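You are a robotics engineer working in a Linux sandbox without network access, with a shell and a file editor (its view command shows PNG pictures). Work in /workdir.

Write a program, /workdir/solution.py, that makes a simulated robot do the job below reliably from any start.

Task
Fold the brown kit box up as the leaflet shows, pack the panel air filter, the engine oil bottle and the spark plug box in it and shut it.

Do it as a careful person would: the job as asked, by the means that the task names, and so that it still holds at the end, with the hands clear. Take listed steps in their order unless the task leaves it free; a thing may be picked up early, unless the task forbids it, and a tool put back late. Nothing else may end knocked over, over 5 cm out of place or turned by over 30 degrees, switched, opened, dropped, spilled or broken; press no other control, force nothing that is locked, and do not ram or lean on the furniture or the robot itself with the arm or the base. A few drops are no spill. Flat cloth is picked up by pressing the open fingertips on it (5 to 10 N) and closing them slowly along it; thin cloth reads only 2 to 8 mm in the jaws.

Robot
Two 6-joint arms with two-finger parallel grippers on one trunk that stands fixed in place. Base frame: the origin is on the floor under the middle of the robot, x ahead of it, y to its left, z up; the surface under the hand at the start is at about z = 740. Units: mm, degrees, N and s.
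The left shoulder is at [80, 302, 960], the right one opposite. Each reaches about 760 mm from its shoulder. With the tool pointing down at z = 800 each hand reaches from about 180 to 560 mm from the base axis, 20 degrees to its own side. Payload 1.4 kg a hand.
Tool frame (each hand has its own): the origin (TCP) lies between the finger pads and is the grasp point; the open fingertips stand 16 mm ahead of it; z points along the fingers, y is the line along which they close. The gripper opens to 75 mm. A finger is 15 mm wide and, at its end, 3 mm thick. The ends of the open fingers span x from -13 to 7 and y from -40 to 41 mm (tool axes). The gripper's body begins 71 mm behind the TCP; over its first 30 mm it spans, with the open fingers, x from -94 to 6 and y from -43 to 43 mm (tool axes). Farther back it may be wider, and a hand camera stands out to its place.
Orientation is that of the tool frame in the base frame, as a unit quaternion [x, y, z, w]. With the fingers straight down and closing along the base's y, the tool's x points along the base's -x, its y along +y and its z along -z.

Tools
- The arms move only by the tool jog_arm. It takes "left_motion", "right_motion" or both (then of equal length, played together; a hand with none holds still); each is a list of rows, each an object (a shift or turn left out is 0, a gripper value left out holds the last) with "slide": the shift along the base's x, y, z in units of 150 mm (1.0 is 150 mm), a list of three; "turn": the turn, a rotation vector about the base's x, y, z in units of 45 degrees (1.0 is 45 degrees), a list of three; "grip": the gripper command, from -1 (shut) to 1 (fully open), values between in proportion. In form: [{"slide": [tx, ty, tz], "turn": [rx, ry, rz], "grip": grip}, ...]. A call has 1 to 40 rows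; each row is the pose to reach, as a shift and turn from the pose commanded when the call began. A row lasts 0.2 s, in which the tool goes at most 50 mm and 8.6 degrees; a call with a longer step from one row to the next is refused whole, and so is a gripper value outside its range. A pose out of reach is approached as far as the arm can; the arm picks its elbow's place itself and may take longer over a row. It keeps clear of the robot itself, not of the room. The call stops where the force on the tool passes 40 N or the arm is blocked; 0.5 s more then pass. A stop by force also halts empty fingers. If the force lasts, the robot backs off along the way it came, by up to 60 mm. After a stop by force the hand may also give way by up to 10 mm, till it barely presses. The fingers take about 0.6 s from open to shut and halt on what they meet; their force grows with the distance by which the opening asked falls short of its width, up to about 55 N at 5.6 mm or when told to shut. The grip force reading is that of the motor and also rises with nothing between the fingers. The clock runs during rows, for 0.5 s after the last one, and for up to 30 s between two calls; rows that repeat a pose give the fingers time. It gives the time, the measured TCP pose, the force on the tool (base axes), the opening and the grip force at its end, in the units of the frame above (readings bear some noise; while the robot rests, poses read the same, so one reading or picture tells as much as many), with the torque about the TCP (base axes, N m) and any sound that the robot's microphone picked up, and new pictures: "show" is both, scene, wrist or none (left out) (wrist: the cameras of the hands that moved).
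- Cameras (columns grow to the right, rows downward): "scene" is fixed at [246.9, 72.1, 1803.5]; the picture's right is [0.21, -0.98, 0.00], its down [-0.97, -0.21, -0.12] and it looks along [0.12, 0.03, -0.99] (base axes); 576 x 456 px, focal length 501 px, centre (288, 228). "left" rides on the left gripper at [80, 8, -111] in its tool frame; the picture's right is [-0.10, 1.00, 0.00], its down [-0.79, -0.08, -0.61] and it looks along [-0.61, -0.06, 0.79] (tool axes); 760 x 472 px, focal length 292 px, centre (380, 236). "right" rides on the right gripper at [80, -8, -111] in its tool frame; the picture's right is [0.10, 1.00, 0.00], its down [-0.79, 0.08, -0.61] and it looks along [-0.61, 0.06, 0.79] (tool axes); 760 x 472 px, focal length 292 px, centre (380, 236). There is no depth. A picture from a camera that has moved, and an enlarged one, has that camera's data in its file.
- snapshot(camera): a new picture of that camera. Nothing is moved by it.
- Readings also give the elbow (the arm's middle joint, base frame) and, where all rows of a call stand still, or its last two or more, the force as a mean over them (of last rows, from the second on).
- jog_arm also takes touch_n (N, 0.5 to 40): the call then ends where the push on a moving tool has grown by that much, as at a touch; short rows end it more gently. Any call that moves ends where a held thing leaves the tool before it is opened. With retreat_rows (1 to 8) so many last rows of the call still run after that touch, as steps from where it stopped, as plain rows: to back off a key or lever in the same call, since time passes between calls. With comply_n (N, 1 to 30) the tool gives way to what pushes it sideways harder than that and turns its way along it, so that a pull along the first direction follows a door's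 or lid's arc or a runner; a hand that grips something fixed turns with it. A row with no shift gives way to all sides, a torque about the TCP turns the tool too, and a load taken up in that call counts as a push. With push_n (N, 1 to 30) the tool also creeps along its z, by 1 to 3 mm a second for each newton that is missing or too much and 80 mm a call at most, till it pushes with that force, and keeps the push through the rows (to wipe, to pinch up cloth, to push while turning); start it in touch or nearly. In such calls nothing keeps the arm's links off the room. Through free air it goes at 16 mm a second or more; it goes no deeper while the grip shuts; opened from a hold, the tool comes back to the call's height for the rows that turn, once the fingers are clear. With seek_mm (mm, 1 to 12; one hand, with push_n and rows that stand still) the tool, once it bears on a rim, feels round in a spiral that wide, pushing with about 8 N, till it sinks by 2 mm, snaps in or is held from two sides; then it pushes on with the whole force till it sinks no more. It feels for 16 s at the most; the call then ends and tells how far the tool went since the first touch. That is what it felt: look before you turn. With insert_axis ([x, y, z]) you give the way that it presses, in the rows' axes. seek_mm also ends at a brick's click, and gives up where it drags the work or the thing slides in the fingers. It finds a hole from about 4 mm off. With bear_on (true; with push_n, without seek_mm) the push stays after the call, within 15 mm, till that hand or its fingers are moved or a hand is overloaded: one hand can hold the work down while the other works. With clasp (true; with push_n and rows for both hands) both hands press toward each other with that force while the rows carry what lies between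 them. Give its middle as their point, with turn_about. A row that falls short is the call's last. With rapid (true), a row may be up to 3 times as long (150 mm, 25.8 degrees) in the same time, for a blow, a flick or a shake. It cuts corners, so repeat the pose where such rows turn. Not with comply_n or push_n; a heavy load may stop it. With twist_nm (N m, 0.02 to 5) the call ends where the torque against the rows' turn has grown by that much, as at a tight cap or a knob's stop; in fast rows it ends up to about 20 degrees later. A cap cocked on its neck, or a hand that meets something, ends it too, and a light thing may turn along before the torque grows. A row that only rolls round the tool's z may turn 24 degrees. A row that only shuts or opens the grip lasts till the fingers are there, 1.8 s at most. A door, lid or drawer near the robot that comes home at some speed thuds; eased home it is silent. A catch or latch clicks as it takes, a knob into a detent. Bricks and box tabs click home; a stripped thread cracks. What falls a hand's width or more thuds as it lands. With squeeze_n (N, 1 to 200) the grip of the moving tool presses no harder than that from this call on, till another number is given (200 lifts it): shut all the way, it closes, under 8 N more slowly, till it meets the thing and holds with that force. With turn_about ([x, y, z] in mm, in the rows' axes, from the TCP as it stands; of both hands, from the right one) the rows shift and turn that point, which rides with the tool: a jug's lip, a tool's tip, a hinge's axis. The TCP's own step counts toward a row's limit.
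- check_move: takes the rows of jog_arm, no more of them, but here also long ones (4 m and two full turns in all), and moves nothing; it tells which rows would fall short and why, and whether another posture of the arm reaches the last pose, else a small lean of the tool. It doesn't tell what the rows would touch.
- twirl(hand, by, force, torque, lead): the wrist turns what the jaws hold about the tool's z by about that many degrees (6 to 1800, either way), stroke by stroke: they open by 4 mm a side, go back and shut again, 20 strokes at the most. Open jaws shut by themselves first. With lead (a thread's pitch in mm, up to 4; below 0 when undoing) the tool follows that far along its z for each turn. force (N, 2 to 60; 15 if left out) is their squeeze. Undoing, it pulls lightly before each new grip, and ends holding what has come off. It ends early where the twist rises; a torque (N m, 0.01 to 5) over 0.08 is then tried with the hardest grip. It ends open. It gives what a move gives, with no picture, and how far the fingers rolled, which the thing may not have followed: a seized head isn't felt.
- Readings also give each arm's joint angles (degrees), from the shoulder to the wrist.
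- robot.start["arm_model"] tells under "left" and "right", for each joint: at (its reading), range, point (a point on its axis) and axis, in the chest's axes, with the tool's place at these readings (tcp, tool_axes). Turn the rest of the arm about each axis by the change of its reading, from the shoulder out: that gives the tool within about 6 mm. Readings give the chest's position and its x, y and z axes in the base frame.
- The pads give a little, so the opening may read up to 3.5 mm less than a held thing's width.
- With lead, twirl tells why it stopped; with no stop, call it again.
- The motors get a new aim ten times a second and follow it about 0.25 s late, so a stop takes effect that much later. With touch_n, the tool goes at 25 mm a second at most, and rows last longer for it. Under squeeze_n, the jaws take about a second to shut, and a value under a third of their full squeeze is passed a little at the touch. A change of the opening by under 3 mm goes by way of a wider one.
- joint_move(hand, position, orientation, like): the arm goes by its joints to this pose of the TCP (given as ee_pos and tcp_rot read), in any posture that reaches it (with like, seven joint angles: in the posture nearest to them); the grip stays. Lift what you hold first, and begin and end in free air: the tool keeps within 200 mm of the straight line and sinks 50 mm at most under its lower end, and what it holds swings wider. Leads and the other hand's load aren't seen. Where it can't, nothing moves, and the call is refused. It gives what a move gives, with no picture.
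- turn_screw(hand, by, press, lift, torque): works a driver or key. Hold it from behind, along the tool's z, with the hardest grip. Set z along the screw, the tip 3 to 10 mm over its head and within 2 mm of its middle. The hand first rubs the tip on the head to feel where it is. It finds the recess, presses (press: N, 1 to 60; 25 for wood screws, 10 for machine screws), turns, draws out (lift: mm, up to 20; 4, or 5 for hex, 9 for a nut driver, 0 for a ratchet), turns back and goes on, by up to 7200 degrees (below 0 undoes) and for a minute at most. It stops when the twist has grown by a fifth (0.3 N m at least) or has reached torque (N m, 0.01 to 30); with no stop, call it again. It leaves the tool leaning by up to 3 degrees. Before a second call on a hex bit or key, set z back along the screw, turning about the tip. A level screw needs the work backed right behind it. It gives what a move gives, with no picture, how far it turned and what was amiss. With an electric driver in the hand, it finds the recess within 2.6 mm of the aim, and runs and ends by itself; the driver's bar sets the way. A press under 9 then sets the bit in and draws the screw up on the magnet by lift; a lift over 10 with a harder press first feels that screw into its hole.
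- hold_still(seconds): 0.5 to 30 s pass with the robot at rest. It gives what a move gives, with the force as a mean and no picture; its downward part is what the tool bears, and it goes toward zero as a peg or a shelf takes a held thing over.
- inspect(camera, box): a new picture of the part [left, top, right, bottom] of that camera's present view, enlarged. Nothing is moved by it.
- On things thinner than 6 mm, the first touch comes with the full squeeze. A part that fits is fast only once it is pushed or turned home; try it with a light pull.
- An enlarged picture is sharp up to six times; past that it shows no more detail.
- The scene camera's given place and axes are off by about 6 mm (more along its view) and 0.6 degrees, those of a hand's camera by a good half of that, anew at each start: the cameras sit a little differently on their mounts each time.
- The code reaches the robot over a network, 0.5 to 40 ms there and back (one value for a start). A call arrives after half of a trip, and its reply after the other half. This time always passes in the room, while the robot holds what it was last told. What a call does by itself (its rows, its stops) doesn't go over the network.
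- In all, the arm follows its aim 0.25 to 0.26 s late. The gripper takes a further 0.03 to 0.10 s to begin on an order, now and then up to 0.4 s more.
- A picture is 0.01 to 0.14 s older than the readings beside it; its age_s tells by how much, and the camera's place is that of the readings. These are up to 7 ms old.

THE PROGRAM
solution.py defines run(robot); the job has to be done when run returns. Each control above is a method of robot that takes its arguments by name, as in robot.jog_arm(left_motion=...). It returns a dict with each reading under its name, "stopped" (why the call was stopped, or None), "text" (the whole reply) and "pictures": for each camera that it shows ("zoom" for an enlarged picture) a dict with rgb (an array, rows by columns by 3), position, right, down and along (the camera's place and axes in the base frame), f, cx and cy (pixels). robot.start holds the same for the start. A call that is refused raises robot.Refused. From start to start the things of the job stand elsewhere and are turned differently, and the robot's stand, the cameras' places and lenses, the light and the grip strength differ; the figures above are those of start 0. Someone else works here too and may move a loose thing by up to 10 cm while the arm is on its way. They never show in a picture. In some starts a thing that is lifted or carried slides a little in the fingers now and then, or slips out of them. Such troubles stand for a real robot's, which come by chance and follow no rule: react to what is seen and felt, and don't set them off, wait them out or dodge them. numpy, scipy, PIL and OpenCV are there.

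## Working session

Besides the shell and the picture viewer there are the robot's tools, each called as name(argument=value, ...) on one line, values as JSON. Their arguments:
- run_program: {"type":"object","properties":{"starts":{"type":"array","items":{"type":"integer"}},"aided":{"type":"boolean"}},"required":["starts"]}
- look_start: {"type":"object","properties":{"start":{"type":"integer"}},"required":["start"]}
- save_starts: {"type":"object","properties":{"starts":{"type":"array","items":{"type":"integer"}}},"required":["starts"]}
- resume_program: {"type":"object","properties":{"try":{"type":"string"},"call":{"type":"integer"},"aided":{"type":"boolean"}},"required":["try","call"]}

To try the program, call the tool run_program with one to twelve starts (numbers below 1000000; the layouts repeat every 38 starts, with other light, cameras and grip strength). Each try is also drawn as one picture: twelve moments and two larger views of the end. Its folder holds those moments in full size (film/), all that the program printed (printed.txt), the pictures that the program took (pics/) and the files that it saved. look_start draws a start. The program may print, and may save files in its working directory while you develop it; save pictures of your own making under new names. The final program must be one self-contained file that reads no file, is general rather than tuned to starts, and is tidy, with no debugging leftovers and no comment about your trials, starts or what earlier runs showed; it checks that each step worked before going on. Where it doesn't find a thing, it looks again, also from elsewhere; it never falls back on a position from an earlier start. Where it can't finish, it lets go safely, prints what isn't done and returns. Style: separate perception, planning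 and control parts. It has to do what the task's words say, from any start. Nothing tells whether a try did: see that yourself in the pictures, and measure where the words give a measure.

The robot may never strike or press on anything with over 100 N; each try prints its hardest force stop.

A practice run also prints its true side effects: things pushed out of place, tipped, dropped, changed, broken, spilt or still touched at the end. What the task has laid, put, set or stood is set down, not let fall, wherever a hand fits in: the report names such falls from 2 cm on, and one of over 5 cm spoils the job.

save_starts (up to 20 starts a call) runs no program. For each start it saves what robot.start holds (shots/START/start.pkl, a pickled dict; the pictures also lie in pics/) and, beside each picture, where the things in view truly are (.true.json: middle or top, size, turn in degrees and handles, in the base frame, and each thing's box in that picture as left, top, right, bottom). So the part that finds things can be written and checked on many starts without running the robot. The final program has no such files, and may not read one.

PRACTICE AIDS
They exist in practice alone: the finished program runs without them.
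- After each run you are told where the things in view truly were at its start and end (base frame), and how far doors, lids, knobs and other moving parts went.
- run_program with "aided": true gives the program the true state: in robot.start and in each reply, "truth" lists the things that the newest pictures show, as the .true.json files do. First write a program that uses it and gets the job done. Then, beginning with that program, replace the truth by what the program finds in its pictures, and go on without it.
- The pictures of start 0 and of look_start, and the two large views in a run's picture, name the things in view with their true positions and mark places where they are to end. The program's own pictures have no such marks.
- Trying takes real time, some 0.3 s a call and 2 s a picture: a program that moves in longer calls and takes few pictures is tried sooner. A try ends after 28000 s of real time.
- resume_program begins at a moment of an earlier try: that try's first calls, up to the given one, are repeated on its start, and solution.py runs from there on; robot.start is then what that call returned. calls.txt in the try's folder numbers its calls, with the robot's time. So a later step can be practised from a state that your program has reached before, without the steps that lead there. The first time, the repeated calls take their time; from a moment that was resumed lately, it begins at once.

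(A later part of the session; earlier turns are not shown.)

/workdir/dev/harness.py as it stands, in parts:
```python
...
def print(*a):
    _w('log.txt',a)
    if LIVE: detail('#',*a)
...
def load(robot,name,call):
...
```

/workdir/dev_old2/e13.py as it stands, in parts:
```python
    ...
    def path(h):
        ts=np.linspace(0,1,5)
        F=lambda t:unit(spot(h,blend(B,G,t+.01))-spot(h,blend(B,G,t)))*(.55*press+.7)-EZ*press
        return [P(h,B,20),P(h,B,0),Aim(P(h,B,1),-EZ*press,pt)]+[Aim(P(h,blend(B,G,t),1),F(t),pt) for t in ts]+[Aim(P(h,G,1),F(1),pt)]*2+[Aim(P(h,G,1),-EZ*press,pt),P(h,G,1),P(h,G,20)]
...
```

```bash
cd /workdir; cat src/f_plan.py; cat src/c_box.py
```

```text
# ======================================================================================================
# Planning: aims, places to work at, and grasps
# ======================================================================================================

class Aim:
    """A pose of the tool, the force that a point of it is to exert there, and the opening of the fingers."""

    def __init__(self, T, force=(0, 0, 0), point=TIP, opening=None):
        self.T, self.opening = T, opening
        self.wrench = np.r_[force, np.cross(T[:3, :3] @ np.asarray(point, float), force)]

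    def toward(self, end, t):
        opening = self.opening if end.opening is None else self.opening + t * (end.opening - self.opening)
        between = Aim(blend(self.T, end.T, t), opening=float(np.clip(opening, 0, 75)))
        between.wrench = self.wrench + t * (end.wrench - self.wrench)
        return between

    def rows_to(self, end, step):
        (distance, angle), load = apart(self.T, end.T), np.linalg.norm((end.wrench - self.wrench)[:3])
        return int(np.ceil(max((distance + 2 * load) / step, angle / min(7.0, step) + load / 8, 0.1)))


class Side:
    """One hand's view of the box: u away from the robot, v toward that hand's side, z up from the floor's creases."""

    def __init__(self, box, hand):
        yaw = yaw_of(box)
        self.hand, self.sign = hand, SIDE[hand]
        self.axes, self.centre = rot(EZ, yaw - 90 * round(yaw / 90)), box[:3, 3]

    def vector(self, v):
        return self.axes @ np.multiply(v, [1, self.sign, 1])

    def point(self, place):
        return self.centre + self.vector(place)

    def stance(self, pitch=0, lean=0, turn=0, roll=0, nod=0):
        """Pitch and nod point the fingers away from the robot, lean points them inward, roll is about them."""
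        s = -self.sign
        tilt = rot(EY, -nod) @ rot(EX, s * lean) @ rot(EY, -pitch)
        return self.axes @ rot(EZ, s * turn) @ tilt @ rot(EZ, s * roll) @ DOWN

    def tipped(self, T, v, angle):
        """A pose tipped outward about a line along u on the table."""
        return hinge(self.point((0, v, 0)), -self.sign * self.vector(EX), angle) @ T

    def aim(self, place, stance, point=TIP, force=(0, 0, 0), opening=None):
        point = np.multiply(point, [1, self.sign, 1])
        return Aim(tool_at(self.stance(*stance), self.point(place), point), self.vector(force), point, opening)


SIDE_LIMIT = 470  # how far to the side a hand goes of its own choice, since walls may stand beside the table
REST = {hand: Side(pose(), hand).aim((240, 360, 1000), (25, 0, 12)).T for hand in HANDS}


def viewing_pose(model, target, tilt, turn=0, roll=0, distance=300):
    """A pose within reach from which the hand's camera has a target in view beyond the fingertips."""
    away = np.subtract(target, SHOULDER[model.hand])
    heading = np.degrees(np.arctan2(away[1], away[0]))
    for share, back in itertools.product((1, 0.7, 0.4, 0), range(0, 260, 10)):
        R = rot(EZ, heading + share * turn) @ rot(EY, -tilt) @ rot(EZ, share * (roll - turn)) @ DOWN
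        T = tool_at(R, target - back * rot(EZ, heading)[:, 0], (80 - 0.353 * distance, 0, 0.936 * distance - 111))
        T[2, 3] = max(T[2, 3], TABLE + 110)
        if model.reaches(T, 8) and abs(apply(T, HAND_CORNERS)[:, 1]).max() < SIDE_LIMIT:
            return T
    return REST[model.hand]


class Bench(NamedTuple):
    """The two poses of the box: crosswise, with the lid to the right, and facing, with the lid away from the robot."""
    crosswise: np.ndarray
    facing: np.ndarray


def plan_bench(table):
    """Puts the box as near the arms' best distance as it can be with its floor on the table and its flaps free."""
    room = distance_from(~table)

    def cost(x):
        under_floor, beyond = on_grid(room, [(x, 0)]), on_grid(room, [(x + 190, y) for y in (-40, 40)])
        return abs(x - 410) + 3 * max(0, 95 - under_floor.min()) + 6 * max(0, 42 - beyond.min())

    x = min(range(370, 465, 5), key=cost)
    return Bench(planar(x, 0, 180, TABLE + CARD / 2), planar(max(x - 10, 425), 0, -90, TABLE + CARD / 2))


# Inner corners of the blank's outline, each with the direction that leads out of it.
NOOKS = {"notch": ((0, -112), (0, -1)), "front ear": ((151, -67), (0.7, -0.7)), "back ear": ((151, 67), (0.7, 0.7)),
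         "wing": ((108, 124), (0.92, 0.4)), "tuck": ((88, 230), (0.8, 0.6))}
NOOK_PAIRS = (("front ear", "back ear"), ("front ear", "tuck"), ("front ear", "wing"), ("notch", "tuck"),
              ("wing", "wing"), ("tuck", "wing"))


def slide_stations(blank, goal):
    middle = planar(0, 55, 0)
    return [blend(blank @ middle, goal @ middle, t) @ inv(middle) for t in np.linspace(0, 1, 13)]


class Finger(NamedTuple):
    """A shut hand in a nook of the blank, and the roll that keeps its camera off the robot when the nook is near."""
    hand: str
    corner: np.ndarray
    way_out: np.ndarray
    near_roll: float

    def pose(self, blank, gap=14):
        place = apply(blank, [*(self.corner + gap * self.way_out), -CARD / 2])
        reach = np.hypot(*(place - SHOULDER[self.hand])[:2])
        tilt = np.interp(reach, (370, 460, 645), (0, 11, 50))
        roll = np.interp(reach, (380, 480), (self.near_roll, np.copysign(90, self.near_roll)))
        return tool_at(rot(EY, -tilt) @ rot(EZ, -roll * SIDE[self.hand]) @ DOWN, place + 1.5 * sin(tilt) * EZ)

    def follows(self, models, stations):
        """For how many of the blank's stations the nook stays within reach."""
        return len(list(itertools.takewhile(lambda T: can_hold_at(models[self.hand], T, 4), map(self.pose, stations))))


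def plan_slide(models, blank, goal, table, pairs, clearance):
    """The two fingers that get the blank farthest toward the goal, and its poses on that way."""
    room, stations, best, plan = distance_from(~table), slide_stations(blank, goal), 0, None
    for (first, second), mirror, hands in itertools.product(pairs, (1, -1), (HANDS, HANDS[::-1])):
        nooks = np.array(NOOKS[first]) * [mirror, 1], np.array(NOOKS[second]) * [-mirror, 1]
        fingers = [max((Finger(hand, *nook, roll) for roll in (0, 50, -50, -80)),
                       key=lambda finger: finger.follows(models, stations)) for hand, nook in zip(hands, nooks)]
        way, skew = [], 0
        for station in stations[:min(finger.follows(models, stations) for finger in fingers)]:
            poses = {finger.hand: finger.pose(station) for finger in fingers}
            across = unit(poses["left"][:3, 3] - poses["right"][:3, 3])[1]
            footing = on_grid(room, [apply(T, TIP) for T in poses.values()]).min()
            if across < 0.55 or footing < 12 or room_between(models, poses) < clearance:
                break
            way, skew = way + [station], max(skew, 1 - across)
        score = len(way) - skew - 0.3 * (first == "notch" or second == "wing")
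        if len(way) > 1 and score > best:
            best, plan = score, (fingers, way)
    return plan


PACKING_PITCH, HOVER, PART_SQUEEZE = 25, 60, 25


def hold_on_part(pitch, offset=0):
    """The tool's pose in a part's frame: fingers across its width, their tips just above its underside."""
    return tool_at(rot(EY, -pitch) @ DOWN, [offset, 0, 4.5 + 6 * abs(sin(pitch))])


def can_hold_at(model, T, margin):
    return model.reaches(T, margin) and model.reaches(raised(T, HOVER), margin)


def plan_grasps(models, lying, pitches):
    """Yields each hand that can pick a part up, the part's frame that it takes it in, and its hold on it."""
    hands = HANDS if lying[1, 3] > 0 else HANDS[::-1]
    frames = sorted((lying, lying @ planar(0, 0, 180)), key=lambda T: -T[0, 0])
    for pitch, hand, frame in itertools.product(pitches, hands, frames):
        hold = hold_on_part(pitch, 15 * (pitch < 0))
        if can_hold_at(models[hand], frame @ hold, 5):
            yield hand, frame, hold


def busy_cells(blank, bench):
    """The part of the table that the blank and the hands sweep while the box is folded."""
    x = bench.crosswise[0, 3], bench.facing[0, 3]
    areas = [footprint([(u, v) for u in (x[0] - 140, max(x) + 70) for v in (-470, 400)]),
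             footprint([(u, 0) for u in x], 240)]
    areas += [footprint(apply(station, at_height(OUTLINE)), 30) for station in slide_stations(blank, bench.crosswise)]
    return np.any(areas, axis=0)


def taken_cells(world, part):
    others = [footprint(seen.corners(), 22) for known, seen in world.parts.items() if known != part]
    return np.any([~world.table, busy_cells(world.box, world.bench), *others], axis=0)


def plan_parking(models, sighting, taken):
    """A grasp and a place off the taken cells to lay a part down, from where it can be packed later."""
    room, best, plan = distance_from(taken), -np.inf, None
    for hand, frame, hold in plan_grasps(models, sighting.pose, (PACKING_PITCH, 35, 12, 45, 0, -12)):
        for reach, heading in itertools.product(range(380, 575, 15), range(-20, 60, 4)):
            place = SHOULDER[hand] + reach * rot(EZ, SIDE[hand] * heading)[:, 0]
            spot = planar(place[0], place[1], SIDE[hand] * heading / 2, TABLE)
            score = min(on_grid(room, apply(spot, [(-22, 0, 0), (22, 0, 0)])).min(), 50) - 0.02 * apart(frame, spot)[0]
            by_wall = abs(place[1]) > SIDE_LIMIT and not on_grid(room, place + 90 * SIDE[hand] * EY).all()
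            if score > best + 1 and not by_wall and can_hold_at(models[hand], spot @ hold, 8):
                best, plan = score, (hand, frame, hold, spot)
    return plan


def plan_pull(models, sighting):
    """The hand that draws a part nearer from behind, and the ends of its fingertips' way on the table, or None."""
    centre = sighting.pose[:3, 3]
    hand = HANDS[int(centre[1] < 0)]
    away = (centre - SHOULDER[hand]) * [1, 1, 0]
    heading = rot(EZ, np.degrees(np.arctan2(away[1], away[0])))
    behind = np.min((sighting.size[:2] / 2 + 4) / (abs(sighting.pose[:2, :2].T @ heading[:2, 0]) + 1e-6))
    stroke = np.clip(np.linalg.norm(away) - 470, 40, 170)
    for pitch in range(25, 61, 5):
        R = heading @ rot(EY, -pitch) @ rot(EZ, -SIDE[hand] * np.interp(pitch, (40, 60), (0, 55))) @ DOWN
        start = behind + 10 + 14 * sin(pitch) / cos(pitch)
        ends = [tool_at(R, centre + heading @ [along, 0, 6 * sin(pitch)]) for along in (start, start - stroke)]
        if all(models[hand].reaches(raised(T, height), 3) for T in ends for height in (0, 35)):
            return hand, *ends
    return None


def slot_pose(box, part, size):
    """Where a part is set down in the box. Those at the walls are tipped inward, so the fingers clear the rim."""
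    tip = 10 * np.sign(part.slot) * (abs(part.slot) > 20)
    return box @ planar(-part.slot, 2, 90, CARD / 2) @ hinge([0, -np.sign(tip) * size[1] / 2, 0], EX, tip)


# ======================================================================================================
# Models: the box and the parts
# ======================================================================================================
# The box's frame lies in the middle of its floor, x toward its right wall and y toward the lid.

CARD = 2.8
WALL, LID, TUCK = 58.0, 114.5, 52.3
WALL_UP, EAR_IN = 58, 80  # the least angles of a wall that is up and of an ear that is in


class Panel(NamedTuple):
    parent: str
    crease: tuple
    axis: np.ndarray
    outline: np.ndarray


def mirrored(half):
    return np.array(half + [(-x, y) for x, y in half[::-1]], float)


def build_panels():
    notched = [(4, -107), (9.7, -112.3), (11.2, -117.4), (90, -117.4), (90, -59)]
    rounded = [(77.8, 231.5), (77.8, 262), (75.8, 270), (70.3, 278), (63.7, 282.2), (56, 283.8)]
    panels = {"floor": Panel("", (0, 0, 0), EX, mirrored([(93.2, -59), (93.2, 59)])),
              "front": Panel("floor", (0, -59, 0), -EX, mirrored(notched)),
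              "back": Panel("floor", (0, 59, 0), EX, mirrored([(90, 59), (90, 117)])),
              "lid": Panel("back", (0, 117, 0), EX, mirrored([(82, 117), (82, 231.5)])),
              "tuck": Panel("lid", (0, 231.5, 0), EX, mirrored(rounded))}
    ear = [(90, 62.7), (141.4, 62.7), (145.3, 66.4), (145.3, 99.4), (120, 113.4), (90, 115.3)]
    wing = [(82, 120.3), (91, 121.8), (98.5, 125.4), (107, 132.4), (115.6, 142.3), (123.2, 154), (131.3, 168.5),
            (131.3, 208.4), (82, 226)]
    for side, s in (("left ", -1), ("right ", 1)):
        for name, parent, x, outline in (
                ("front ear", "front", 90, [(x, -y) for x, y in ear[::-1]]),
                ("back ear", "back", 90, ear),
                ("wing", "lid", 82, wing),
                ("outer", "floor", 93.2, [(93.2, -60.7), (151.2, -60.7), (151.2, 60.7), (93.2, 60.7)]),
                ("rim", side + "outer", 151.2, [(151.2, -56.6), (158, -56.6), (158, 56.6), (151.2, 56.6)]),
                ("inner", side + "rim", 158, [(158, -56.6), (214.9, -53.4), (214.9, 53.4), (158, 56.6)])):
            panels[side + name] = Panel(parent, (s * x, 0, 0), -s * EY, (np.array(outline, float) * [s, 1])[::s])
    return panels


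def build_outline():
    """The cut edge of the flat blank."""
    flank = [(90.5, -117.4), (91.5, -115.3), (120, -113.4), (145.3, -99.4), (145.3, -66.4), (141.4, -62.7),
             (100, -62.7), (100, -60.7), (152.6, -60.7), (152.6, -56.6), (214.9, -53.4), (214.9, -43),
             (218, -40.5), (218, -22), (214.9, -19)]
    return mirrored([(4, -107), (9.7, -112.3), (11.2, -117.4)] + flank + [(x, -y) for x, y in flank[::-1]]
                    + [(83, 117.6)] + PANELS["right wing"].outline.tolist() + [(82.9, 232.3)]
                    + PANELS["tuck"].outline[:6].tolist())


PANELS = build_panels()
OUTLINE = build_outline()


def panel_poses(box, folds):
    """The pose of each panel, given the angle of each crease; a panel keeps its coordinates of the flat blank."""
    poses = {}
    for name, panel in PANELS.items():
        poses[name] = poses.get(panel.parent, box) @ hinge(panel.crease, panel.axis, folds.get(name, 0))
    return poses


def panel_corners(box, folds):
    return [apply(T, at_height(PANELS[name].outline)) for name, T in panel_poses(box, folds).items()]


def gape_of(folds):
    """The angle by which the lid stands open."""
    return 181 - folds["back"] - folds["lid"]


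def side_stands(folds, side):
    return folds[side + " outer"] > 80


def square_side(side):
    return {f"{side} {name}": 90 for name in ("outer", "rim", "inner", "front ear", "back ear")}


class Part(NamedTuple):
    """A thing to pack: its coloured body, the length of its cap, and its place to the left in the box."""
    name: str
    size: tuple
    rounding: float
    cap: float
    slot: float


PARTS = (Part("panel air filter", (72, 48, 20), 6, 0, 44),
         Part("engine oil bottle", (70, 44, 24), 10, 18, -46),
         Part("spark plug box", (85, 24, 24), 3, 0, -2))
```

```bash
cd /workdir; ./dt 087_start18 464 490; echo; ./dt 087_start25 198 226 | cut -c1-260; cat mk; ls runs | tail -12
```

```text
464 rest SW 
465 rest r[-187 355 260]F[-1 -1 -1]o0.0 
 find 470 engin cam z 1780 misfit 2.6 err (4.0,0.7,-0.5) [88 44 24]
# 470 637s pack the spark plug box
471 take_part SW 
472 take_part l[0 461 66]F[0 1 -1]o75.0 
 find 473 spark cam z 885 misfit 0.8 err (-3.2,1.5,-0.4) [85 24 24]
474 take_part l[-6 460 5]F[0 0 -2]o75.0 
475 take_part l[-6 459 5]F[1 0 -1]o23.5 
476 carry_part l[-7 458 41]F[-1 0 2]o23.5 plug[421 458 789]12t0
 STOP 477 stopped in row 9 (left hand): the held thing left the tool
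477 carry_part l[-9 262 66]F[0 1 0]o0.0 plug[409 352 752]2t0
# Trying to pack the spark plug box: stopped in row 9 (left hand): the held thing left the tool
478 withdraw l[-10 262 66]F[-2 0 0]o9.9 
479 withdraw l[-28 260 123]F[0 0 1]o19.8 
480 withdraw l[-28 261 215]F[-1 0 0]o29.7 
481 withdraw l[-27 262 316]F[-3 0 -2]o47.1 
# Not done: the left hand has caught hold of something.
482 withdraw l[-26 262 317]F[3 0 2]o57.2 
483 withdraw l[-47 262 373]F[3 -1 3]o67.1 
484 rest SW 
485 rest l[-177 363 258]F[0 -1 0]o0.0 
# end call 485 clock 660 real 948

199 fold_back_wall SW l[-7 1 85]F[0 0 -1]o0.0 
200 fold_back_wall SW l[-8 1 84]F[0 0 -2]o0.0 
201 take l[-10 4 15]F[3 0 -1]o0.0 
202 take l[-13 7 -4]F[0 2 -16]o0.0 
# NOTE 203 the right forearm leant on something, up to 17 N 
 STOP 203 stopped in row 5 (right hand): the arm was blocked (forearm on something outside)
203 fold_back_wall l[-12 4 1]F[1 -1 -2]o0.0 r[-16 315 18]F[-2 -2 2]o0.0 
# Trying to fold the back wall up: stopped in row 5 (right hand): the arm was blocked (forearm on something outside)
204 withdraw l[-8 -24 35]F[2 0 0]o10.1 r[-16 315 18]F[-1 -1 1]o0.0 
205 withdraw l[-3 -8 103]F[0 1 3]o20.3 r[-16 315 18]F[0 -1 2]o0.0 
206 withdraw l[2 -37 228]F[0 0 1]o30.4 r[-16 315 18]F[-1 -1 1]o0.0 
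207 withdraw l[7 -64 363]F[0 0 1]o40.2 r[-17 315 18]F[-1 0 1]o0.0 
208 withdraw l[7 -64 363]F[0 -1 2]o40.2 r[-19 313 18]F[-2 -1 2]o10.1 
209 withdraw l[7 -64 363]F[0 0 1]o40.2 r[-38 350 58]F[0 0 1]o19.9 
210 withdraw l[7 -64 364]F[-2 0 2]o40.2 r[-39 350 150]F[1 2 -1]o30.1 
211 withdraw l[7 -64 363]F[1 0 0]o40.2 r[-41 349 251]F[0 -1 2]o39.9 
212 rest SW 
213 rest l[-141 370 258]F[-1 0 -1]o0.0 
214 rest SW 
215 rest r[-193 350 258]F[-1 0 -2]o0.0 
# 218 239s fold the back wall up
219 fold_back_wall SW l[-7 2 85]F[4 -2 -2]o0.0 
220 fold_back_wall SW l[-8 2 84]F[0 0 -1]o0.0 
221 take l[-11 4 16]F[1 -1 -1]o0.0 
222 take l[-14 8 -4]F[-1 0 -18]o0.0 
# NOTE 223 the right forearm leant on something, up to 22 N 
 STOP 223 stopped in row 5 (right hand): the arm was blocked (forearm on something outside)
223 fold_back_wall l[-13 4 2]F[1 0 -1]o0.0 r[-16 305 14]F[1 0 0]o0.0 
# Trying to fold the back wall up: stopped in row 5 (right hand): the arm was blocked (forearm on something outside)
# NOTE 224 the right forearm leant on something, up to 6 N 
224 withdraw l[-14 -22 36]F[-1 1 1]o10.1 r[-16 306 14]F[2 3 -3]o0.0 
# NOTE 225 the right forearm leant on something, up to 7 N 
225 withdraw l[-10 -6 103]F[-2 2 2]o19.9 r[-16 306 14]F[3 3 -3]o0.0 
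# NOTE 226 the right forearm leant on something, up to 7 N 
226 withdraw l[-5 -32 229]F[0 0 2]o29.0 r[-16 306 14]F[2 2 -3]o0.0 
# NOTE 227 the right forearm leant on something, up to 8 N 
#!/bin/bash
# usage: ./mk 'python settings' [extra files]   |   ./mk final
cd /workdir
if [ "$1" = final ]; then cat src/*.py > solution.py; else s="$1"; shift; (cat src/*.py dev/harness.py "$@"; echo "$s") > solution.py; fi
(cat src/*.py dev/harness.py dev/geom.py) > lib.py
python3 -c "import solution" && python3 -m pyflakes solution.py 2>/dev/null | head
083_start6
084_start6
085_start37
086_start37
087_start0
087_start12
087_start13
087_start18
087_start25
087_start3
087_start6
087_start9
```

```bash
cd /workdir; ls runs/087_start25 runs/087_start25/film | head -40; cat src/b_arm.py | sed -n 1,147p
```

```text
runs/087_start25:
calls.txt
ck.pkl
detail.txt
film
film.png
log.txt
look_0078.pkl
look_0095.pkl
look_0107.pkl
look_0119.pkl
look_0122.pkl
look_0139.pkl
look_0154.pkl
look_0176.pkl
look_0198.pkl
look_0218.pkl
look_0238.pkl
look_0266.pkl
look_0284.pkl
look_0296.pkl
look_0315.pkl
look_0334.pkl
look_0372.pkl
look_0402.pkl
look_0414.pkl
look_0432.pkl
look_0452.pkl
look_0482.pkl
look_0518.pkl
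look_0543.pkl
miss_459.pkl
miss_464.pkl
pics
printed.txt
solution.py

runs/087_start25/film:
00_0s.png
01_27s.png
# ======================================================================================================
# Models: the arms
# ======================================================================================================

HANDS = ("left", "right")
SIDE = {"left": 1.0, "right": -1.0}
SHOULDER = {hand: np.array([60, 300 * s, 960]) for hand, s in SIDE.items()}
DOWN = np.diag([-1.0, 1.0, -1.0])
TIP = (0, 0, 16)
JOINT_LOW = np.array([-148, -88, 25, -88, 2, -110.0])
JOINT_HIGH = np.array([173, 118, 175, 88, 178, 110.0])
JOINT_ZERO = np.array([0, 0, 90, 0, 90, 0.0])
JOINT_POINTS = np.array([[0, 0, 0], [20, 0, 0], [20, 0, 264], [265, 0, 324], [339, 0, 324], [374.3, 0, 324]])
LINK_MASSES = ((1, 1.5, (20, 0, 132)), (2, 1.0, (140, 0, 318)), (3, 0.47, (320, 0, 360)),
               (4, 0.4, (342, 0, 326)), (5, 0.7, (420, 0, 320)))
MOTOR_GIVE = np.array([0.17, 0.15, 0.11, 3.4, 4.3, 4.8])  # degrees per N m, seen in the readings
LINK_GIVE = np.array([0.12, 0.03, 0.10, 0.35, 0.4, 0.45])  # degrees per N m, not seen in them
DEAD_BAND = np.array([0.08, 0.18, 0.16, 0.3, 0.33, 0.35])  # degrees by which friction holds a joint back
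HAND_CORNERS = np.array([(x, y * s, z) for s in (1, -1) for x, y, z in (
    (6, 0, 16), (6, 45, -55), (-94, 45, -55), (-94, 45, -101), (6, 45, -101), (97, 22, -104), (97, 22, -134),
    (-10, 35, -190))], float)


def other(hand):
    return HANDS[hand == "left"]


def tool_at(R, place, point=TIP):
    """The pose of the tool, turned by R, that brings one of its points to a place."""
    return pose(R, np.asarray(place, float) - R @ np.asarray(point, float))


def joint_axes(hand):
    return np.array([-SIDE[hand] * EZ, EY, EY, EY, SIDE[hand] * EZ, -SIDE[hand] * EX])


def link_poses(hand, q):
    turns = map(hinge, JOINT_POINTS + SHOULDER[hand], joint_axes(hand), q - JOINT_ZERO)
    return list(itertools.accumulate(turns, np.matmul))


def forward(hand, q):
    return link_poses(hand, q)[-1] @ pose(np.c_[-EZ, EY, EX], SHOULDER[hand] + [505.3, 0, 280])


def inverse(hand, T):
    """The joint angles for a pose of the tool, or None where it is out of reach."""
    s = SIDE[hand]
    wrist = apply(T, [-44, 0, -166.3]) - SHOULDER[hand]
    heading = np.degrees(np.arctan2(wrist[1], wrist[0]))
    R = rot(EZ, -heading) @ T[:3, :3]
    swing = np.degrees(np.arcsin(np.clip(R[1, 2], -1, 1)))
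    pitch = np.degrees(np.arctan2(-R[2, 2], R[0, 2]))
    rest = rot(EZ, -swing) @ rot(EY, -pitch) @ R
    roll = np.degrees(np.arctan2(rest[2, 1], rest[1, 1]))
    out, up = np.hypot(wrist[0], wrist[1]) - 20 - 74 * cos(pitch), wrist[2] + 74 * sin(pitch)
    upper, fore, span = 264.0, np.hypot(245, 60), np.hypot(out, up)
    if not abs(upper - fore) < span < upper + fore:
        return None
    lean = np.degrees(np.arctan2(out, up) - np.arccos((upper**2 + span**2 - fore**2) / (2 * upper * span)))
    elbow = np.degrees(np.arccos((span**2 - upper**2 - fore**2) / (2 * upper * fore)) + np.arctan2(60, 245))
    return np.array([-s * heading, lean, elbow, pitch - lean - elbow + 90, 90 + s * swing, -s * roll])


def joint_lines(hand, links):
    points = [apply(link, point) for link, point in zip(links, JOINT_POINTS + SHOULDER[hand])]
    return np.array(points), np.array([link[:3, :3] @ axis for link, axis in zip(links, joint_axes(hand))])


def joint_torques(hand, q, wrench):
    """The joint torques (N m) that match a force and a torque (N mm) at the TCP."""
    points, axes = joint_lines(hand, link_poses(hand, q))
    return np.c_[np.cross(axes, forward(hand, q)[:3, 3] - points), axes] @ wrench / 1000


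def gravity_torques(hand, q):
    links = link_poses(hand, q)
    points, axes = joint_lines(hand, links)
    torques, borne, moment = np.zeros(6), 0.0, np.zeros(3)
    for j, mass, centre in LINK_MASSES[::-1]:
        borne += mass
        moment += mass * apply(links[j], SHOULDER[hand] + centre)
        lever = moment - borne * points[j]
        torques[j] = 9.81e-3 * (lever[0] * axes[j, 1] - lever[1] * axes[j, 0])
    return torques


class ArmModel:
    """Where an arm's tool and camera truly are for given motor readings, learnt from views of the blank.

    The parameters are the shoulder's pose, the joints' offsets, the camera's mount and the joints' sag.
    """
    MEAN = np.r_[np.zeros(18), 0, 0.02, 0.06, 0.4, 0.3, 0]
    SPREAD = np.r_[20, 20, 10, 1, 1, 0.3, 2, 1, 1, 4, 4, 4, 4, 4, 6, 0.35, 0.35, 0.35, 0.01, 0.02, 0.04, 0.1, 0.2, 0.01]
    PLAY = np.array([0, 0, 0, 0.08, 0.08, 0])
    VIEW_NOISE = np.array([0.5, 0.5, 0.4, 0.12, 0.12, 0.12])

    def __init__(self, hand, given_mount):
        self.hand, self.given_mount = hand, given_mount
        self.set(self.MEAN)

    def set(self, x):
        foot = pose(place=SHOULDER[self.hand] - 40 * EZ)
        self.x, self.offsets, self.sag = x, x[6:12], x[18:]
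        self.base = foot @ small_pose(x[:6]) @ inv(foot)
        self.mount = self.given_mount @ small_pose(x[12:18])

    def bend(self, torques):
        return self.offsets + self.sag * torques + self.PLAY * np.tanh(torques / 0.03)

    def tool(self, q, torques=None):
        torques = gravity_torques(self.hand, q) if torques is None else torques
        return self.base @ forward(self.hand, q + self.bend(torques))

    def joints(self, T):
        q = inverse(self.hand, inv(self.base) @ T)
        return None if q is None else q - self.bend(gravity_torques(self.hand, q - self.offsets))

    def reaches(self, T, margin=5):
        """Whether a pose lies within the joints' ranges and keeps the hand off the robot's own base plate."""
        q = inverse(self.hand, inv(self.base) @ T)
        if q is None or min(*(q - self.offsets - JOINT_LOW), *(JOINT_HIGH - q + self.offsets)) < margin:
            return False
        corners = apply(inv(self.base) @ T, HAND_CORNERS)
        return np.hypot((corners[:, 0] - 150).clip(0), (abs(corners[:, 2] - 830) - 45).clip(0)).min() > 25

    def learn(self, views):
        """Fits the parameters to pairs of joint readings and measured camera poses."""
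        loads = [gravity_torques(self.hand, q) for q, _ in views]

        def misfit(x):
            self.set(x)
            gaps = [pose_gap(self.tool(q, load), camera @ inv(self.mount)) for (q, camera), load in zip(views, loads)]
            return np.r_[np.ravel(gaps / self.VIEW_NOISE), (x - self.MEAN) / self.SPREAD]

        self.set(least_squares(misfit, self.x + 1e-3, method="lm", x_scale=self.SPREAD).x)


def room_between(models, poses):
    """The least gap between the two hands and wrists, taken as balls, for poses that are within reach."""
    balls, radii = [], np.array([35, 55, 38])
    for hand, T in poses.items():
        wrist = models[hand].base @ link_poses(hand, inverse(hand, inv(models[hand].base) @ T))[3]
        balls.append(np.r_[apply(T, [(-44, 0, -150), (-55, 0, -78)]), apply(wrist, [SHOULDER[hand] + [399, 0, 390]])])
    return (np.linalg.norm(balls[0][:, None] - balls[1], axis=2) - radii - radii[:, None]).min()
```

```bash
cd /workdir; ls runs/087_start25/film; cat dev/harness.py | wc -l; grep -n "easel\|leaflet" -r shots/25/pics/*.true.json | head -3; python3 - <<'E'
import json,glob,os
for s in range(38):
    f=f'shots/{s}/pics/000_scene.true.json'
    if not os.path.exists(f): 
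        g=glob.glob(f'shots/{s}/**/*scene*.true.json',recursive=True)
        if not g: continue
        f=g[0]
    d=json.load(open(f))
    th=d if isinstance(d,list) else d.get('things',d)
    out=[]
    for t in th:
        n=t.get('name','')
        if 'leaflet' in n: out.append((n[:8],t.get('middle') or t.get('top'),t.get('turn') or t.get('turn_deg'),t.get('size')))
    print(s,out)
E
```

```text
00_0s.png
01_27s.png
02_53s.png
03_89s.png
04_131s.png
05_182s.png
06_228s.png
07_320s.png
08_454s.png
09_559s.png
10_654s.png
11_747s.png
154
0 []
1 []
2 []
3 []
4 []
5 []
6 []
7 []
8 []
9 []
10 []
11 []
12 []
13 []
14 []
15 []
16 []
17 []
18 []
19 []
20 []
21 []
22 []
23 []
24 []
25 []
26 []
27 []
28 []
29 []
30 []
31 []
32 []
33 []
34 []
35 []
36 []
37 []
```

View /workdir/runs/087_start25/film/06_228s.png

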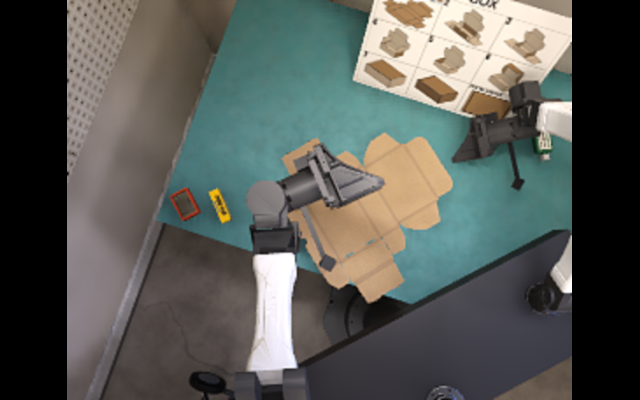

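```bash
cd /workdir; ls shots/25 shots/25/pics; python3 -c "
import json
d=json.load(open('shots/25/pics/000_scene.true.json')); print(json.dumps(d)[:1800])"; cat dev/harness.py
```

```text
shots/25:
pics
start.pkl

shots/25/pics:
000_left.json
000_left.png
000_left.true.json
000_right.json
000_right.png
000_right.true.json
000_scene.json
000_scene.png
000_scene.true.json
{"time_s": 0.0, "things": [{"name": "brown kit box", "centre": [418.0, -51.0, 741.0], "size": [186.0, 118.0, 3.0], "yaw": -137.0, "tilt": 0, "foot_top_z": [740.0, 743.0], "box": [297, 200, 383, 278]}, {"name": "panel air filter", "centre": [671.0, 37.0, 750.0], "size": [72.0, 48.0, 20.0], "yaw": 94.0, "tilt": 0, "foot_top_z": [740.0, 760.0], "box": [230, 139, 268, 174]}, {"name": "brown kit box inside", "top": [421.0, -54.0, 743.0], "size": [142.0, 91.0], "yaw": -137.0}, {"name": "engine oil bottle", "centre": [327.0, -282.0, 752.0], "size": [88.0, 44.0, 24.0], "yaw": -142.0, "tilt": 0, "foot_top_z": [740.0, 764.0]}, {"name": "spark plug box", "centre": [518.0, 201.0, 752.0], "size": [85.0, 24.0, 24.0], "yaw": -127.0, "tilt": 0, "foot_top_z": [740.0, 764.0], "box": [192, 241, 234, 259]}, {"name": "brown kit box front wall", "centre": [358.0, 13.0, 741.0], "moves": "turns", "axis": [0.73, 0.69, 0.0], "pivot": [377.0, -8.0, 741.0], "now": 0.0, "shut_open": [90.0, 0.0], "box": [313, 259, 365, 302]}, {"name": "brown kit box left front ear", "centre": [442.0, 92.0, 741.0], "handles": [[460.0, 103.0, 741.0]], "moves": "turns", "axis": [0.69, -0.73, 0.0], "pivot": [422.0, 75.0, 741.0], "now": -0.0, "shut_open": [90.0, 0.0], "box": [259, 244, 271, 262]}, {"name": "brown kit box right front ear", "centre": [274.0, -68.0, 741.0], "handles": [[262.0, -85.0, 741.0]], "moves": "turns", "axis": [-0.69, 0.73, 0.0], "pivot":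 [292.0, -49.0, 741.0], "now": -0.0, "shut_open": [90.0, 0.0], "box": [357, 279, 387, 305]}, {"name": "brown kit box right inner wall", "centre": [283.0, -179.0, 741.0], "handles": [[268.0, -194.0, 741.0]], "moves": "turns", "axis": [-0.69, 0.73, 0.0], "pivot": [303.0, -160.0, 741.0], "now": 0.0, "shut_open": [90.0, 0.0], "box": [395, 239, 434, 294]}, {"name": "brow


# ---------------- development harness ----------------
import pickle, os, time, builtins, traceback, sys
np.set_printoptions(precision=1, suppress=True, linewidth=220)
LIVE=not re.fullmatch('/workdir(/tmp|/dev)?',os.getcwd())
TRUE={'front wall':'front','back wall':'back','lid':'lid','tuck flap':'tuck'}
SHORT={'front':'F','back':'B','lid':'lid','tuck':'tuck'}
PIV={'front':(0,-59),'back':(0,59),'lid':(0,117),'tuck':(0,231.5)}
for _h,_s in (('left',-1),('right',1)):
    for _a,_b,_c,_p in (('lid wing','wing','w',(82,173.2)),('front ear','front ear','Fe',(90,-89)),('back ear','back ear','Be',(90,89)),('outer wall','outer','o',(93.2,0)),('wall top','rim','t',(151.2,0)),('inner wall','inner','i',(158,0))):
        TRUE[f'{_h} {_a}']=f'{_h} {_b}';SHORT[f'{_h} {_b}']=_h[0].upper()+_c;PIV[f'{_h} {_b}']=(_p[0]*_s,_p[1])
def _w(f,a):
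    with open(f if LIVE else '/dev/stdout','a') as o: builtins.print(re.sub(r'\[ ','[',re.sub(' +',' ',' '.join(map(str,a)))), file=o)
def detail(*a):
    if LIVE or '-v' in sys.argv: _w('detail.txt',a)
def print(*a):
    _w('log.txt',a)
    if LIVE: detail('#',*a)
class Spy:
    def __init__(s, robot, state=None):
        s.r, s.start, s.Refused = robot, robot.start, robot.Refused
        s.st=state or dict(n=0,things={},G=None,said={});s.fresh=[];s.take(robot.start)
    def take(s,out):
        if out.get('truth') is not None:
            s.fresh=out['truth']
            for t in out['truth']: s.st['things'][t['name']]=dict(t,n=s.st['n'])
    def __getattr__(s, name):
        f = getattr(s.r, name)
        def g(**k):
            try: out = f(**k)
            except s.Refused: s.st['n']+=REFUSED_COUNTS; raise
            s.st['n'] += 1; s.take(out)
            for key in out:
                if not key.startswith(('left_','right_','chest','text','truth','pictures','clock','stopped','taken','stops so')) and 'times;' not in key and 'joints allow' not in key: print('  NOTE', s.st['n'], key[:110], str(out[key])[:90])
            if out.get('stopped'): detail('  STOP',s.st['n'],out['stopped'][:110])
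            return out
        return g
    def folds(s,age=1e9): return {TRUE[k[14:]]:t['now'] for k,t in s.st['things'].items() if k[14:] in TRUE and s.st['n']-t['n']<=age}
    def box(s,age=3,raw=False):
        T={k:t for k,t in s.st['things'].items() if s.st['n']-t['n']<=age};b=s.st['things'].get('brown kit box')
        if not b: return None
        PP=panel_poses(pose(),s.folds());P=[(apply(PP[TRUE[k[14:]]],[*PIV[TRUE[k[14:]]],0]),t['pivot']) for k,t in T.items() if k[14:] in TRUE and 'wing' not in k]
        x=[*b['centre'][:2],b['yaw']]
        if len(P)>2:
            a,c=map(np.array,zip(*P));x=least_squares(lambda y:np.r_[(apply(planar(*y),a)-c)[:,:2].ravel(),(y-x)*('brown kit box' in T)],x,loss='soft_l1').x
        B=planar(*x,TABLE+CARD/2)
        return B if raw or s.st['G'] is None else s.st['G']@B
    def changes(s):
        now={SHORT[k]:round(v) for k,v in s.folds().items()};b=s.st['things'].get('brown kit box');said=s.st['said']
        if b: now.update(x=round(b['centre'][0]),y=round(b['centre'][1]),z=round(b['centre'][2]),yaw=round(b['yaw']),tilt=b['tilt'])
        out=[f'{k}={v}' for k,v in now.items() if abs(v-said.get(k,0))>=2 and not said.update({k:v})]
        for p in PARTS:
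            t=s.st['things'].get(p.name)
            if t and np.abs(np.subtract(t['centre'],said.get(p.name,0))).max()>2: said[p.name]=t['centre'];out.append(f"{p.name.split()[1]}{np.int32(t['centre'])}{t['yaw']:.0f}t{t['tilt']}")
        return ' '.join(out)
REFUSED_COUNTS=1
def xyy(B): return f'({B[0,3]:.1f},{B[1,3]:.1f},{yaw_of(B):.1f})'
def fstr(f): return ' '.join(f'{v}={f[k]:.0f}' for k,v in SHORT.items() if abs(f.get(k,0))>1.6)
def _plain(o):
    if isinstance(o,set): return ('__s',[p.name for p in o])
    c=type(o).__name__
    if c in globals() and isinstance(o,tuple): return ('__t',c,tuple(_plain(v) for v in o))
    if c in globals() and hasattr(o,'__dict__'): return ('__o',c,{k:_plain(v) for k,v in o.__dict__.items() if k!='robot'})
    return {_plain(k):_plain(v) for k,v in o.items() if k!='pictures'} if isinstance(o,dict) else [_plain(v) for v in o] if isinstance(o,list) else o
def _back(o):
    if isinstance(o,tuple) and o and isinstance(o[0],str) and o[0]=='__s': return {p for p in PARTS if p.name in o[1]}
    if isinstance(o,tuple) and o and isinstance(o[0],str) and o[0]=='__t':
        if o[1]=='Part': return next(p for p in PARTS if p.name==o[2][0])
        return globals()[o[1]](*map(_back,o[2]))
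    if isinstance(o,tuple) and o and isinstance(o[0],str) and o[0]=='__o':
        x=object.__new__(globals()[o[1]]);x.__dict__.update(_back(o[2]));return x
    return {_back(k):_back(v) for k,v in o.items()} if isinstance(o,dict) else [_back(v) for v in o] if isinstance(o,list) else o
def save(W):
    import zlib
    if LIVE: pickle.dump((W.robot.st['n'],zlib.compress(pickle.dumps((W.robot.st,_plain(W))))),open('ck.pkl','ab'))
def load(robot,name,call):
    import zlib
    f=open(f'/workdir/runs/{name}/ck.pkl','rb');n=-1
    while n<call: n,d=pickle.load(f)
    assert n==call,n
    st,d=pickle.loads(zlib.decompress(d));W=_back(d)
    W.__dict__.setdefault('brought',set())
    if robot: W.robot=W.arms.robot=Spy(robot,st)
    return W
_call=Arms.call
def _logged(A,control,**k):
    stop=_call(A,control,**k);W=Spy.W;out=[]
    if W.box is None: return stop
    fr=[f for f in traceback.extract_stack() if f.name not in ('_logged','_smove','play','move','swing','grip','pinch','wait')][-1]
    for h in HANDS:
        if h+'_motion' in k or abs(A.reply[h+'_ee_pos'][1])<330:
            S=Side(W.box,h);f=lambda v:(S.axes.T@v)*[1,S.sign,1];tip=apply(A.where(h),TIP)
            out.append(f"{h[0]}{f(tip-S.centre).round().astype(int)}F{f(-A.force(h)).round().astype(int)}o{A.opening(h):.1f}")
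    detail(A.robot.st['n'],fr.name,'SW' if 'like' in k else '',*out,A.robot.changes())
    return stop
Arms.call=_logged
_pinit=Picture.__init__
def _pi(s,data,camera): _pinit(s,data,camera);s.data=data
Picture.__init__=_pi
_fit=fit_box
USE_TRUTH=True
def fit_box(pictures,table,box,folds,expected):
    R=Spy.W.robot;t=time.process_time();B,F,Q=_fit(pictures,table,box,folds,expected);t=time.process_time()-t;Bt=R.box();Ft={**folds,**R.folds()}
    if LIVE: pickle.dump(dict(pics=[dict(png=cv2.imencode('.png',p.data['rgb'])[1],f=p.data['f'],cx=p.data['cx'],cy=p.data['cy'],camera=p.camera) for p in pictures],box=box,folds=folds,expected=expected,true_box=Bt,true_folds=Ft,fresh=list(R.folds(3)),got=(B,F),n=R.st['n']),open(f"look_{R.st['n']:04d}.pkl",'wb'))
    if Bt is None: print('   est',xyy(B),fstr(F),f'q{Q:.2f}');return B,F,Q
    print('   true',xyy(Bt),fstr(Ft),'' if USE_TRUTH==2 else f"| err {xyy(inv(Bt)@B)} {fstr({k:F[k]-v for k,v in R.folds(3).items() if abs(F[k]-v)>3})} q{Q:.2f}")
    return (Bt,Ft,1) if USE_TRUTH else (B,F,Q)
_next=next_step
STOP_AT=None
def next_step(W):
    R=W.robot
    if R.st['G'] is None and R.box() is not None: R.st['G']=W.box@inv(R.box(9,True));print('frame',xyy(R.st['G']),'box',xyy(W.box),'bench',W.bench.crosswise[0,3],W.bench.facing[0,3])
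    step=_next(W);save(W)
    print(R.st['n'],f"{W.arms.reply.get('clock',0):.0f}s",step and step.name,*([list(W.clicks.values())] if not step or "pack the p" in step.name else []))
    if step and STOP_AT and re.search(STOP_AT,step.name): return None
    return step
RESUME=None
_run=run
_winit=World.__init__
def _wi(s,robot): Spy.W=s;_winit(s,robot)
World.__init__=_wi
def run(robot):
    t=time.time()
    try:
        if RESUME:
            Spy.W=W=load(robot,*RESUME)
            if type(robot).__name__=='Fake': robot.attach(W)
            globals().get('main',work)(W)
        else: _run(Spy(robot))
    except Exception as e: print('EXC',*[f'{f.name}:{f.lineno}' for f in traceback.extract_tb(e.__traceback__)][-5:],repr(e)[:300])
    print('end call',Spy.W.robot.st['n'],f"clock {Spy.W.arms.reply.get('clock',0):.0f}",'real',round(time.time()-t))
    if LIVE and QUIET: robot.inspect(camera='scene',box=[0,0,20,20])
QUIET=True
_find=find_part
def find_part(picture,part,*a):
    r=_find(picture,part,*a)
    if LIVE:
        R=Spy.W.robot;t=R.st['things'].get(part.name);G=R.st['G']
        if t and G is not None:
            Tt=G@planar(*t['centre'][:2],t['yaw'],TABLE)
            if r:
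                e=min((inv(Tt)@r.pose@planar(0,0,k) for k in (0,180)),key=lambda T:abs(yaw_of(T)))
                if picture.camera[2,3]<1200 or apart(e,pose()).max()>4: detail('  find',R.st['n'],part.name[:5],'cam z',int(picture.camera[2,3]),f'misfit {r.misfit:.1f} err',xyy(e),r.size)
            elif picture.camera[2,3]<1200: pickle.dump((picture.data,picture.camera,part.name,Tt),open(f"miss_{R.st['n']}.pkl",'wb'))
    return r
SPLIT=None
_move=Arms.move
def _smove(A,paths,**k):
    fr=traceback.extract_stack()[-2].name
    if SPLIT and re.search(SPLIT,fr) and all(isinstance(p,list) for p in paths.values()):
        for each in zip(*paths.values()): _move(A,dict(zip(paths,each)),**k)
    else: _move(A,paths,**k)
Arms.move=_smove
```

```bash
cd /workdir; cat dev/fake.py; cat dev/geom.py | head -60; grep -n "def map_table" -A32 src/d_see.py; head -12 runs/087_start25/log.txt
```

```text
import sys;sys.path.insert(0,'/workdir');sys.path.insert(0,'/workdir/tmp')
import lib as S,builtins
from lib import *
import p1
class Fake:
    class Refused(Exception): pass
    def __init__(s,n):
        s.start=pickle.load(open(f'/workdir/shots/{n}/start.pkl','rb'));s.t=0;s.seen=set();s.op={h:75 for h in HANDS};s.C=dict(REST);s.start.update(s.reply());s.width=2.2
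    def reply(s):
        r={'stopped':None,'clock':s.t}
        for h in HANDS: r.update({h+'_ee_pos':s.C[h][:3,3],h+'_tcp_rot':Rotation.from_matrix(s.C[h][:3,:3]).as_quat(),h+'_wrist_force':[0,0,0],h+'_ft_torque':[0,0,0],h+'_opening':max(s.op[h],getattr(s,'width',2)*(getattr(s,'pinched',{}).get(h,0))),h+'_grip_force':0})
        return r
    def check(s,h,T):
        c=apply(T,HAND_CORNERS);pl=np.hypot((c[:,0]-150).clip(0),(abs(c[:,2]-830)-45).clip(0)).min();m=joint_margin(h,T);n=Spy.W.robot.st['n']
        if (m<5 or pl<20) and (n,h) not in s.seen: s.seen.add((n,h));builtins.print('!',n+1,h,'margin',round(m),'plate',round(pl),inverse(h,T),[f'{f.name}:{f.line[:50]}' for f in traceback.extract_stack() if 'arms.' in f.line][-1])
    def jog_arm(s,**k):
        s.pinched={h:h+'_motion' in k and 'squeeze_n' in k and traceback.extract_stack()[-5].name not in ('rest',) and 'rest' not in [f.name for f in traceback.extract_stack()] for h in HANDS}
        for h in HANDS:
            C=P=s.C[h]
            for row in k.get(h+'_motion',[]):
                T=pose(rotvec(np.array(row.get('turn',[0,0,0]))*np.pi/4)@C[:3,:3],C[:3,3]+150*np.array(row.get('slide',[0,0,0])));g=apart(P,T);P=T
                assert g[0]<50 and g[1]<8.6,('step',g);s.check(h,T)
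                if 'grip' in row: s.op[h]=(row['grip']+1)*37.5
            s.C[h]=P
        s.t+=.5+.2*len(k.get('left_motion') or k['right_motion']);return s.reply()
    def joint_move(s,hand,position,orientation,like):
        W=Spy.W;T=pose(Rotation.from_quat(orientation).as_matrix(),position);a,b=inverse(hand,s.C[hand]),inverse(hand,T);home=apart(T,REST[hand])[0]<30
        folds={**W.folds,**(s.step.folds if home else {})};M=W.arms.model
        for t in np.linspace(0,1,9) if '-c' in sys.argv else ():
            o=other(hand);c=clearances({hand:(M[hand].tool(a+t*(b-a)),s.op[hand]),o:(M[o].tool(inverse(o,s.C[o])),s.op[o])},W.box,folds,near=10)
            c=' '.join(re.findall(hand[0]+r':[^:]*\)|ARMS.*',c))
            if c: builtins.print('  swing',Spy.W.robot.st['n']+1,'home' if home else 'out',t,c)
        s.C[hand]=T;s.check(hand,T);s.t+=1.8;return s.reply()
    def hold_still(s,seconds): s.t+=seconds;return s.reply()
S.SQ=(20,30,40)
n=int(([a for a in sys.argv[1:] if a.isdigit()]+[26])[0])
f=Fake(n);W=World(Spy(f));w=p1.world(n);W.box,W.parts,W.table,W.bench=w.box,w.parts,w.table,w.bench
World.snapshot=lambda s,h:None
S.find_part=lambda pic,part:W.parts[part]
exec(open('/workdir/dev/fake_extra.py').read())
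while step:=S._next(W):
    builtins.print(W.robot.st['n'],round(f.t),step.name);f.step=step
    f.width=W.parts[step.arguments[0]].size[1] if step.skill in(park_part,pack_part) else 2.2
    if step.skill==park_part: pl=plan_parking(W.arms.model,W.parts[step.arguments[0]],taken_cells(W,step.arguments[0]))
    step.skill(W,*step.arguments);W.arms.rest();W.folds.update(step.folds)
    if step.skill==park_part: W.parts[step.arguments[0]]=W.parts[step.arguments[0]]._replace(pose=pl[3])
    if step.skill==pack_part: del W.parts[step.arguments[0]]
    if step.skill==fold_side_wall: W.clicks[step.arguments[0]]=2
builtins.print('dry ok',W.robot.st['n'],round(f.t),'s')
from scipy.spatial import ConvexHull
def _cyl(a,b,r,n=10):
    a,b=np.array(a,float),np.array(b,float);z=unit(b-a);x=unit(np.cross(z,[.3,.5,.8]));y=np.cross(z,x)
    c=[r*(np.cos(t)*x+np.sin(t)*y) for t in np.arange(n)*2*np.pi/n];return np.r_[a+c,b+c]
def _bx(x,y,z): return np.array([(a,b,c) for a in x for b in y for c in z],float)
SECT=[(16,-6,2),(0,-25,5),(-14,-40,7.5),(-37,-69,20),(-52,-94,27)]
def hand_parts(h,op):
    P={}
    for s in (1,-1):
        for k,((z0,x0,t0),(z1,x1,t1)) in enumerate(zip(SECT,SECT[1:])):
            P[f"f{'+' if s>0 else '-'}{k}"]=np.r_[_bx((6,x0),(s*op/2,s*(op/2+t0)),(z0,)),_bx((6,x1),(s*op/2,s*(op/2+t1)),(z1,))]
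    P['body']=_bx((6,-94),(43,-43),(-55,-101));P['motor']=_cyl((-44,0,-101),(-44,0,-195),30)
    P['cam']=_bx((66,96),(8*SIDE[h]-14,8*SIDE[h]+14),(-104,-134));P['stalk']=_cyl((-20,0,-122),(70,8*SIDE[h],-122),5,4)
    return P
def _cloud(V,step=4):
    H=ConvexHull(V);out=[]
    for a,b,c in V[H.simplices]:
        n=int(max(np.linalg.norm(b-a),np.linalg.norm(c-a),np.linalg.norm(c-b))/step)+1
        out+=[a+(b-a)*i/n+(c-a)*j/n for i in range(n+1) for j in range(n+1-i)]
    out=np.r_[V,out];_,i=np.unique(np.round(out/step*1.3),axis=0,return_index=True);return np.r_[V,out[i]]
_CL={}
def hand_cloud(h,op):
    if h not in _CL: _CL[h]={k:_cloud(v,2 if k in('f+0','f-0') else 4) for k,v in hand_parts(h,0).items()}
    return {k:v+[0,(op/2 if k[1]=='+' else -op/2) if k[0]=='f' else 0,0] for k,v in _CL[h].items()}
def arm_parts(h,T):
    q=inverse(h,T)
    if q is None: return {}
    L=[l@pose(place=[0,300*SIDE[h],960]) for l in link_poses(h,q)]
    return {'j5':apply(L[3],_cyl((399,0,350),(399,0,410),30)),'j4':apply(L[3],_cyl((325,-36,324),(325,36,324),30)),'l4':apply(L[3],_cyl((335,0,340),(390,0,390),22,6)),
            'fore':apply(L[2],_cyl((130,0,324),(325,0,324),27)),'upper':apply(L[1],_cyl((80,0,0),(80,0,264),30))}
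def plate_dist(P,poly):
    a=poly;b=np.roll(poly,-1,0);d=P[:,None,:2]-a;e=b-a
    t=((d*e).sum(2)/(e*e).sum(1)).clip(0,1);r=np.linalg.norm(d-t[...,None]*e,axis=2).min(1)
    cr=((a[:,1]>P[:,None,1])!=(b[:,1]>P[:,None,1]))&(d[...,0]<e[:,0]*d[...,1]/(e[:,1]+1e-9))
    r[cr.sum(1)%2==1]=0;z=abs(P[:,2])-1.5
    return np.where(r==0,z,np.hypot(r,z.clip(0)))
def clearances(hands,box,angles,near=4,extra=()):
    """hands: {h:(T,op)} -> text"""
    out=[];PP=panel_poses(box,angles);ALL={}
    for h,(T,op) in hands.items():
        C={k:apply(T,v) for k,v in hand_cloud(h,op).items()}
        C.update({k:_cloud(v,14) for k,v in arm_parts(h,T).items() if k!='upper'})
        names=np.concatenate([[k]*len(v) for k,v in C.items()]);P=np.concatenate(list(C.values()));ALL[h]=(names,P)
        m=joint_margin(h,T)
        if m<9: out.append(f'{h[0]}:JOINT {m:.0f} {inverse(h,T)}')
        D={'table':P[:,2]-740+1e3*(P[:,0]<(extra or [0])[0]),'PLATE':np.hypot((P[:,0]-150).clip(0),(abs(P[:,2]-830)-20).clip(0))-18}
        for n,(_,_,_,poly) in PANELS.items():
            Q=apply(inv(PP[n]),P);k=(abs(Q[:,2])<near+2)&((Q[:,:2]>poly.min(0)-near)&(Q[:,:2]<poly.max(0)+near)).all(1)
            D[n]=np.full(len(P),99.)
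            if k.any(): D[n][k]=plate_dist(Q[k],poly)
        for n,d in D.items():
            bad={}
            for i in np.nonzero(d<near)[0]: bad[names[i]]=min(bad.get(names[i],99),d[i])
            if bad and not (n in('table','floor') and set(bad)<={'f+0','f-0'} and min(bad.values())>-1): out.append(f"{h[0]}:{SHORT.get(n,n)}("+' '.join(f'{k}={v:.0f}' for k,v in bad.items())+')')
    if len(ALL)==2:
        from scipy.spatial import cKDTree
        (n1,P1),(n2,P2)=ALL.values();d,j=cKDTree(P2).query(P1,distance_upper_bound=40);i=d.argmin()
        if d[i]<25: out.append(f'ARMS {n1[i]}-{n2[j[i]]}={d[i]:.0f}')
    return ' '.join(out)
def draw(hands,box,angles,az=-20,el=25,size=(420,330),scale=.75,centre=(0,0,70),label='',things=()):
199:def map_table(pictures, things):
200-    """The cells where the table is bare, or would be without the given things (each an array of points)."""
201-    bare = np.uint8(sum(picture.from_above("table") > 0.5 for picture in pictures) > 0)
202-    _, labels, stats, _ = cv2.connectedComponentsWithStats(cv2.medianBlur(bare, 5))
203-    bare = (labels > 0) & (stats[labels, cv2.CC_STAT_AREA] > 0.1 * stats[1:, cv2.CC_STAT_AREA].max())
204-    covered = np.any([footprint(points, 25) for points in things], axis=0)
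205-    return cv2.medianBlur(np.uint8(footprint(GRID[bare]) & (bare | covered)), 7) > 0
206-
207-
frame (-12.1,-2.7,0.4) box (406.3,-50.8,-136.1) bench 410.0 425.0
63 52s move the engine oil bottle aside
 true (406.3,-50.8,-136.1) | err (0.6,-0.5,0.0) q0.98
80 68s move the spark plug box aside
 true (406.3,-50.8,-136.1) | err (0.5,-0.5,0.0) q0.98
97 86s move the panel air filter aside
 true (406.3,-50.8,-136.1) | err (0.6,-0.4,0.0) q0.98
109 98s move the panel air filter aside
 true (356.1,-65.7,-117.8) | err (0.4,-0.6,-0.1) q0.94
 true (356.1,-65.7,-117.8) | err (0.4,-0.6,-0.1) q0.94
124 111s move the panel air filter aside
 true (355.2,-66.2,-117.4) | err (0.4,-0.6,-0.0) q0.95
```

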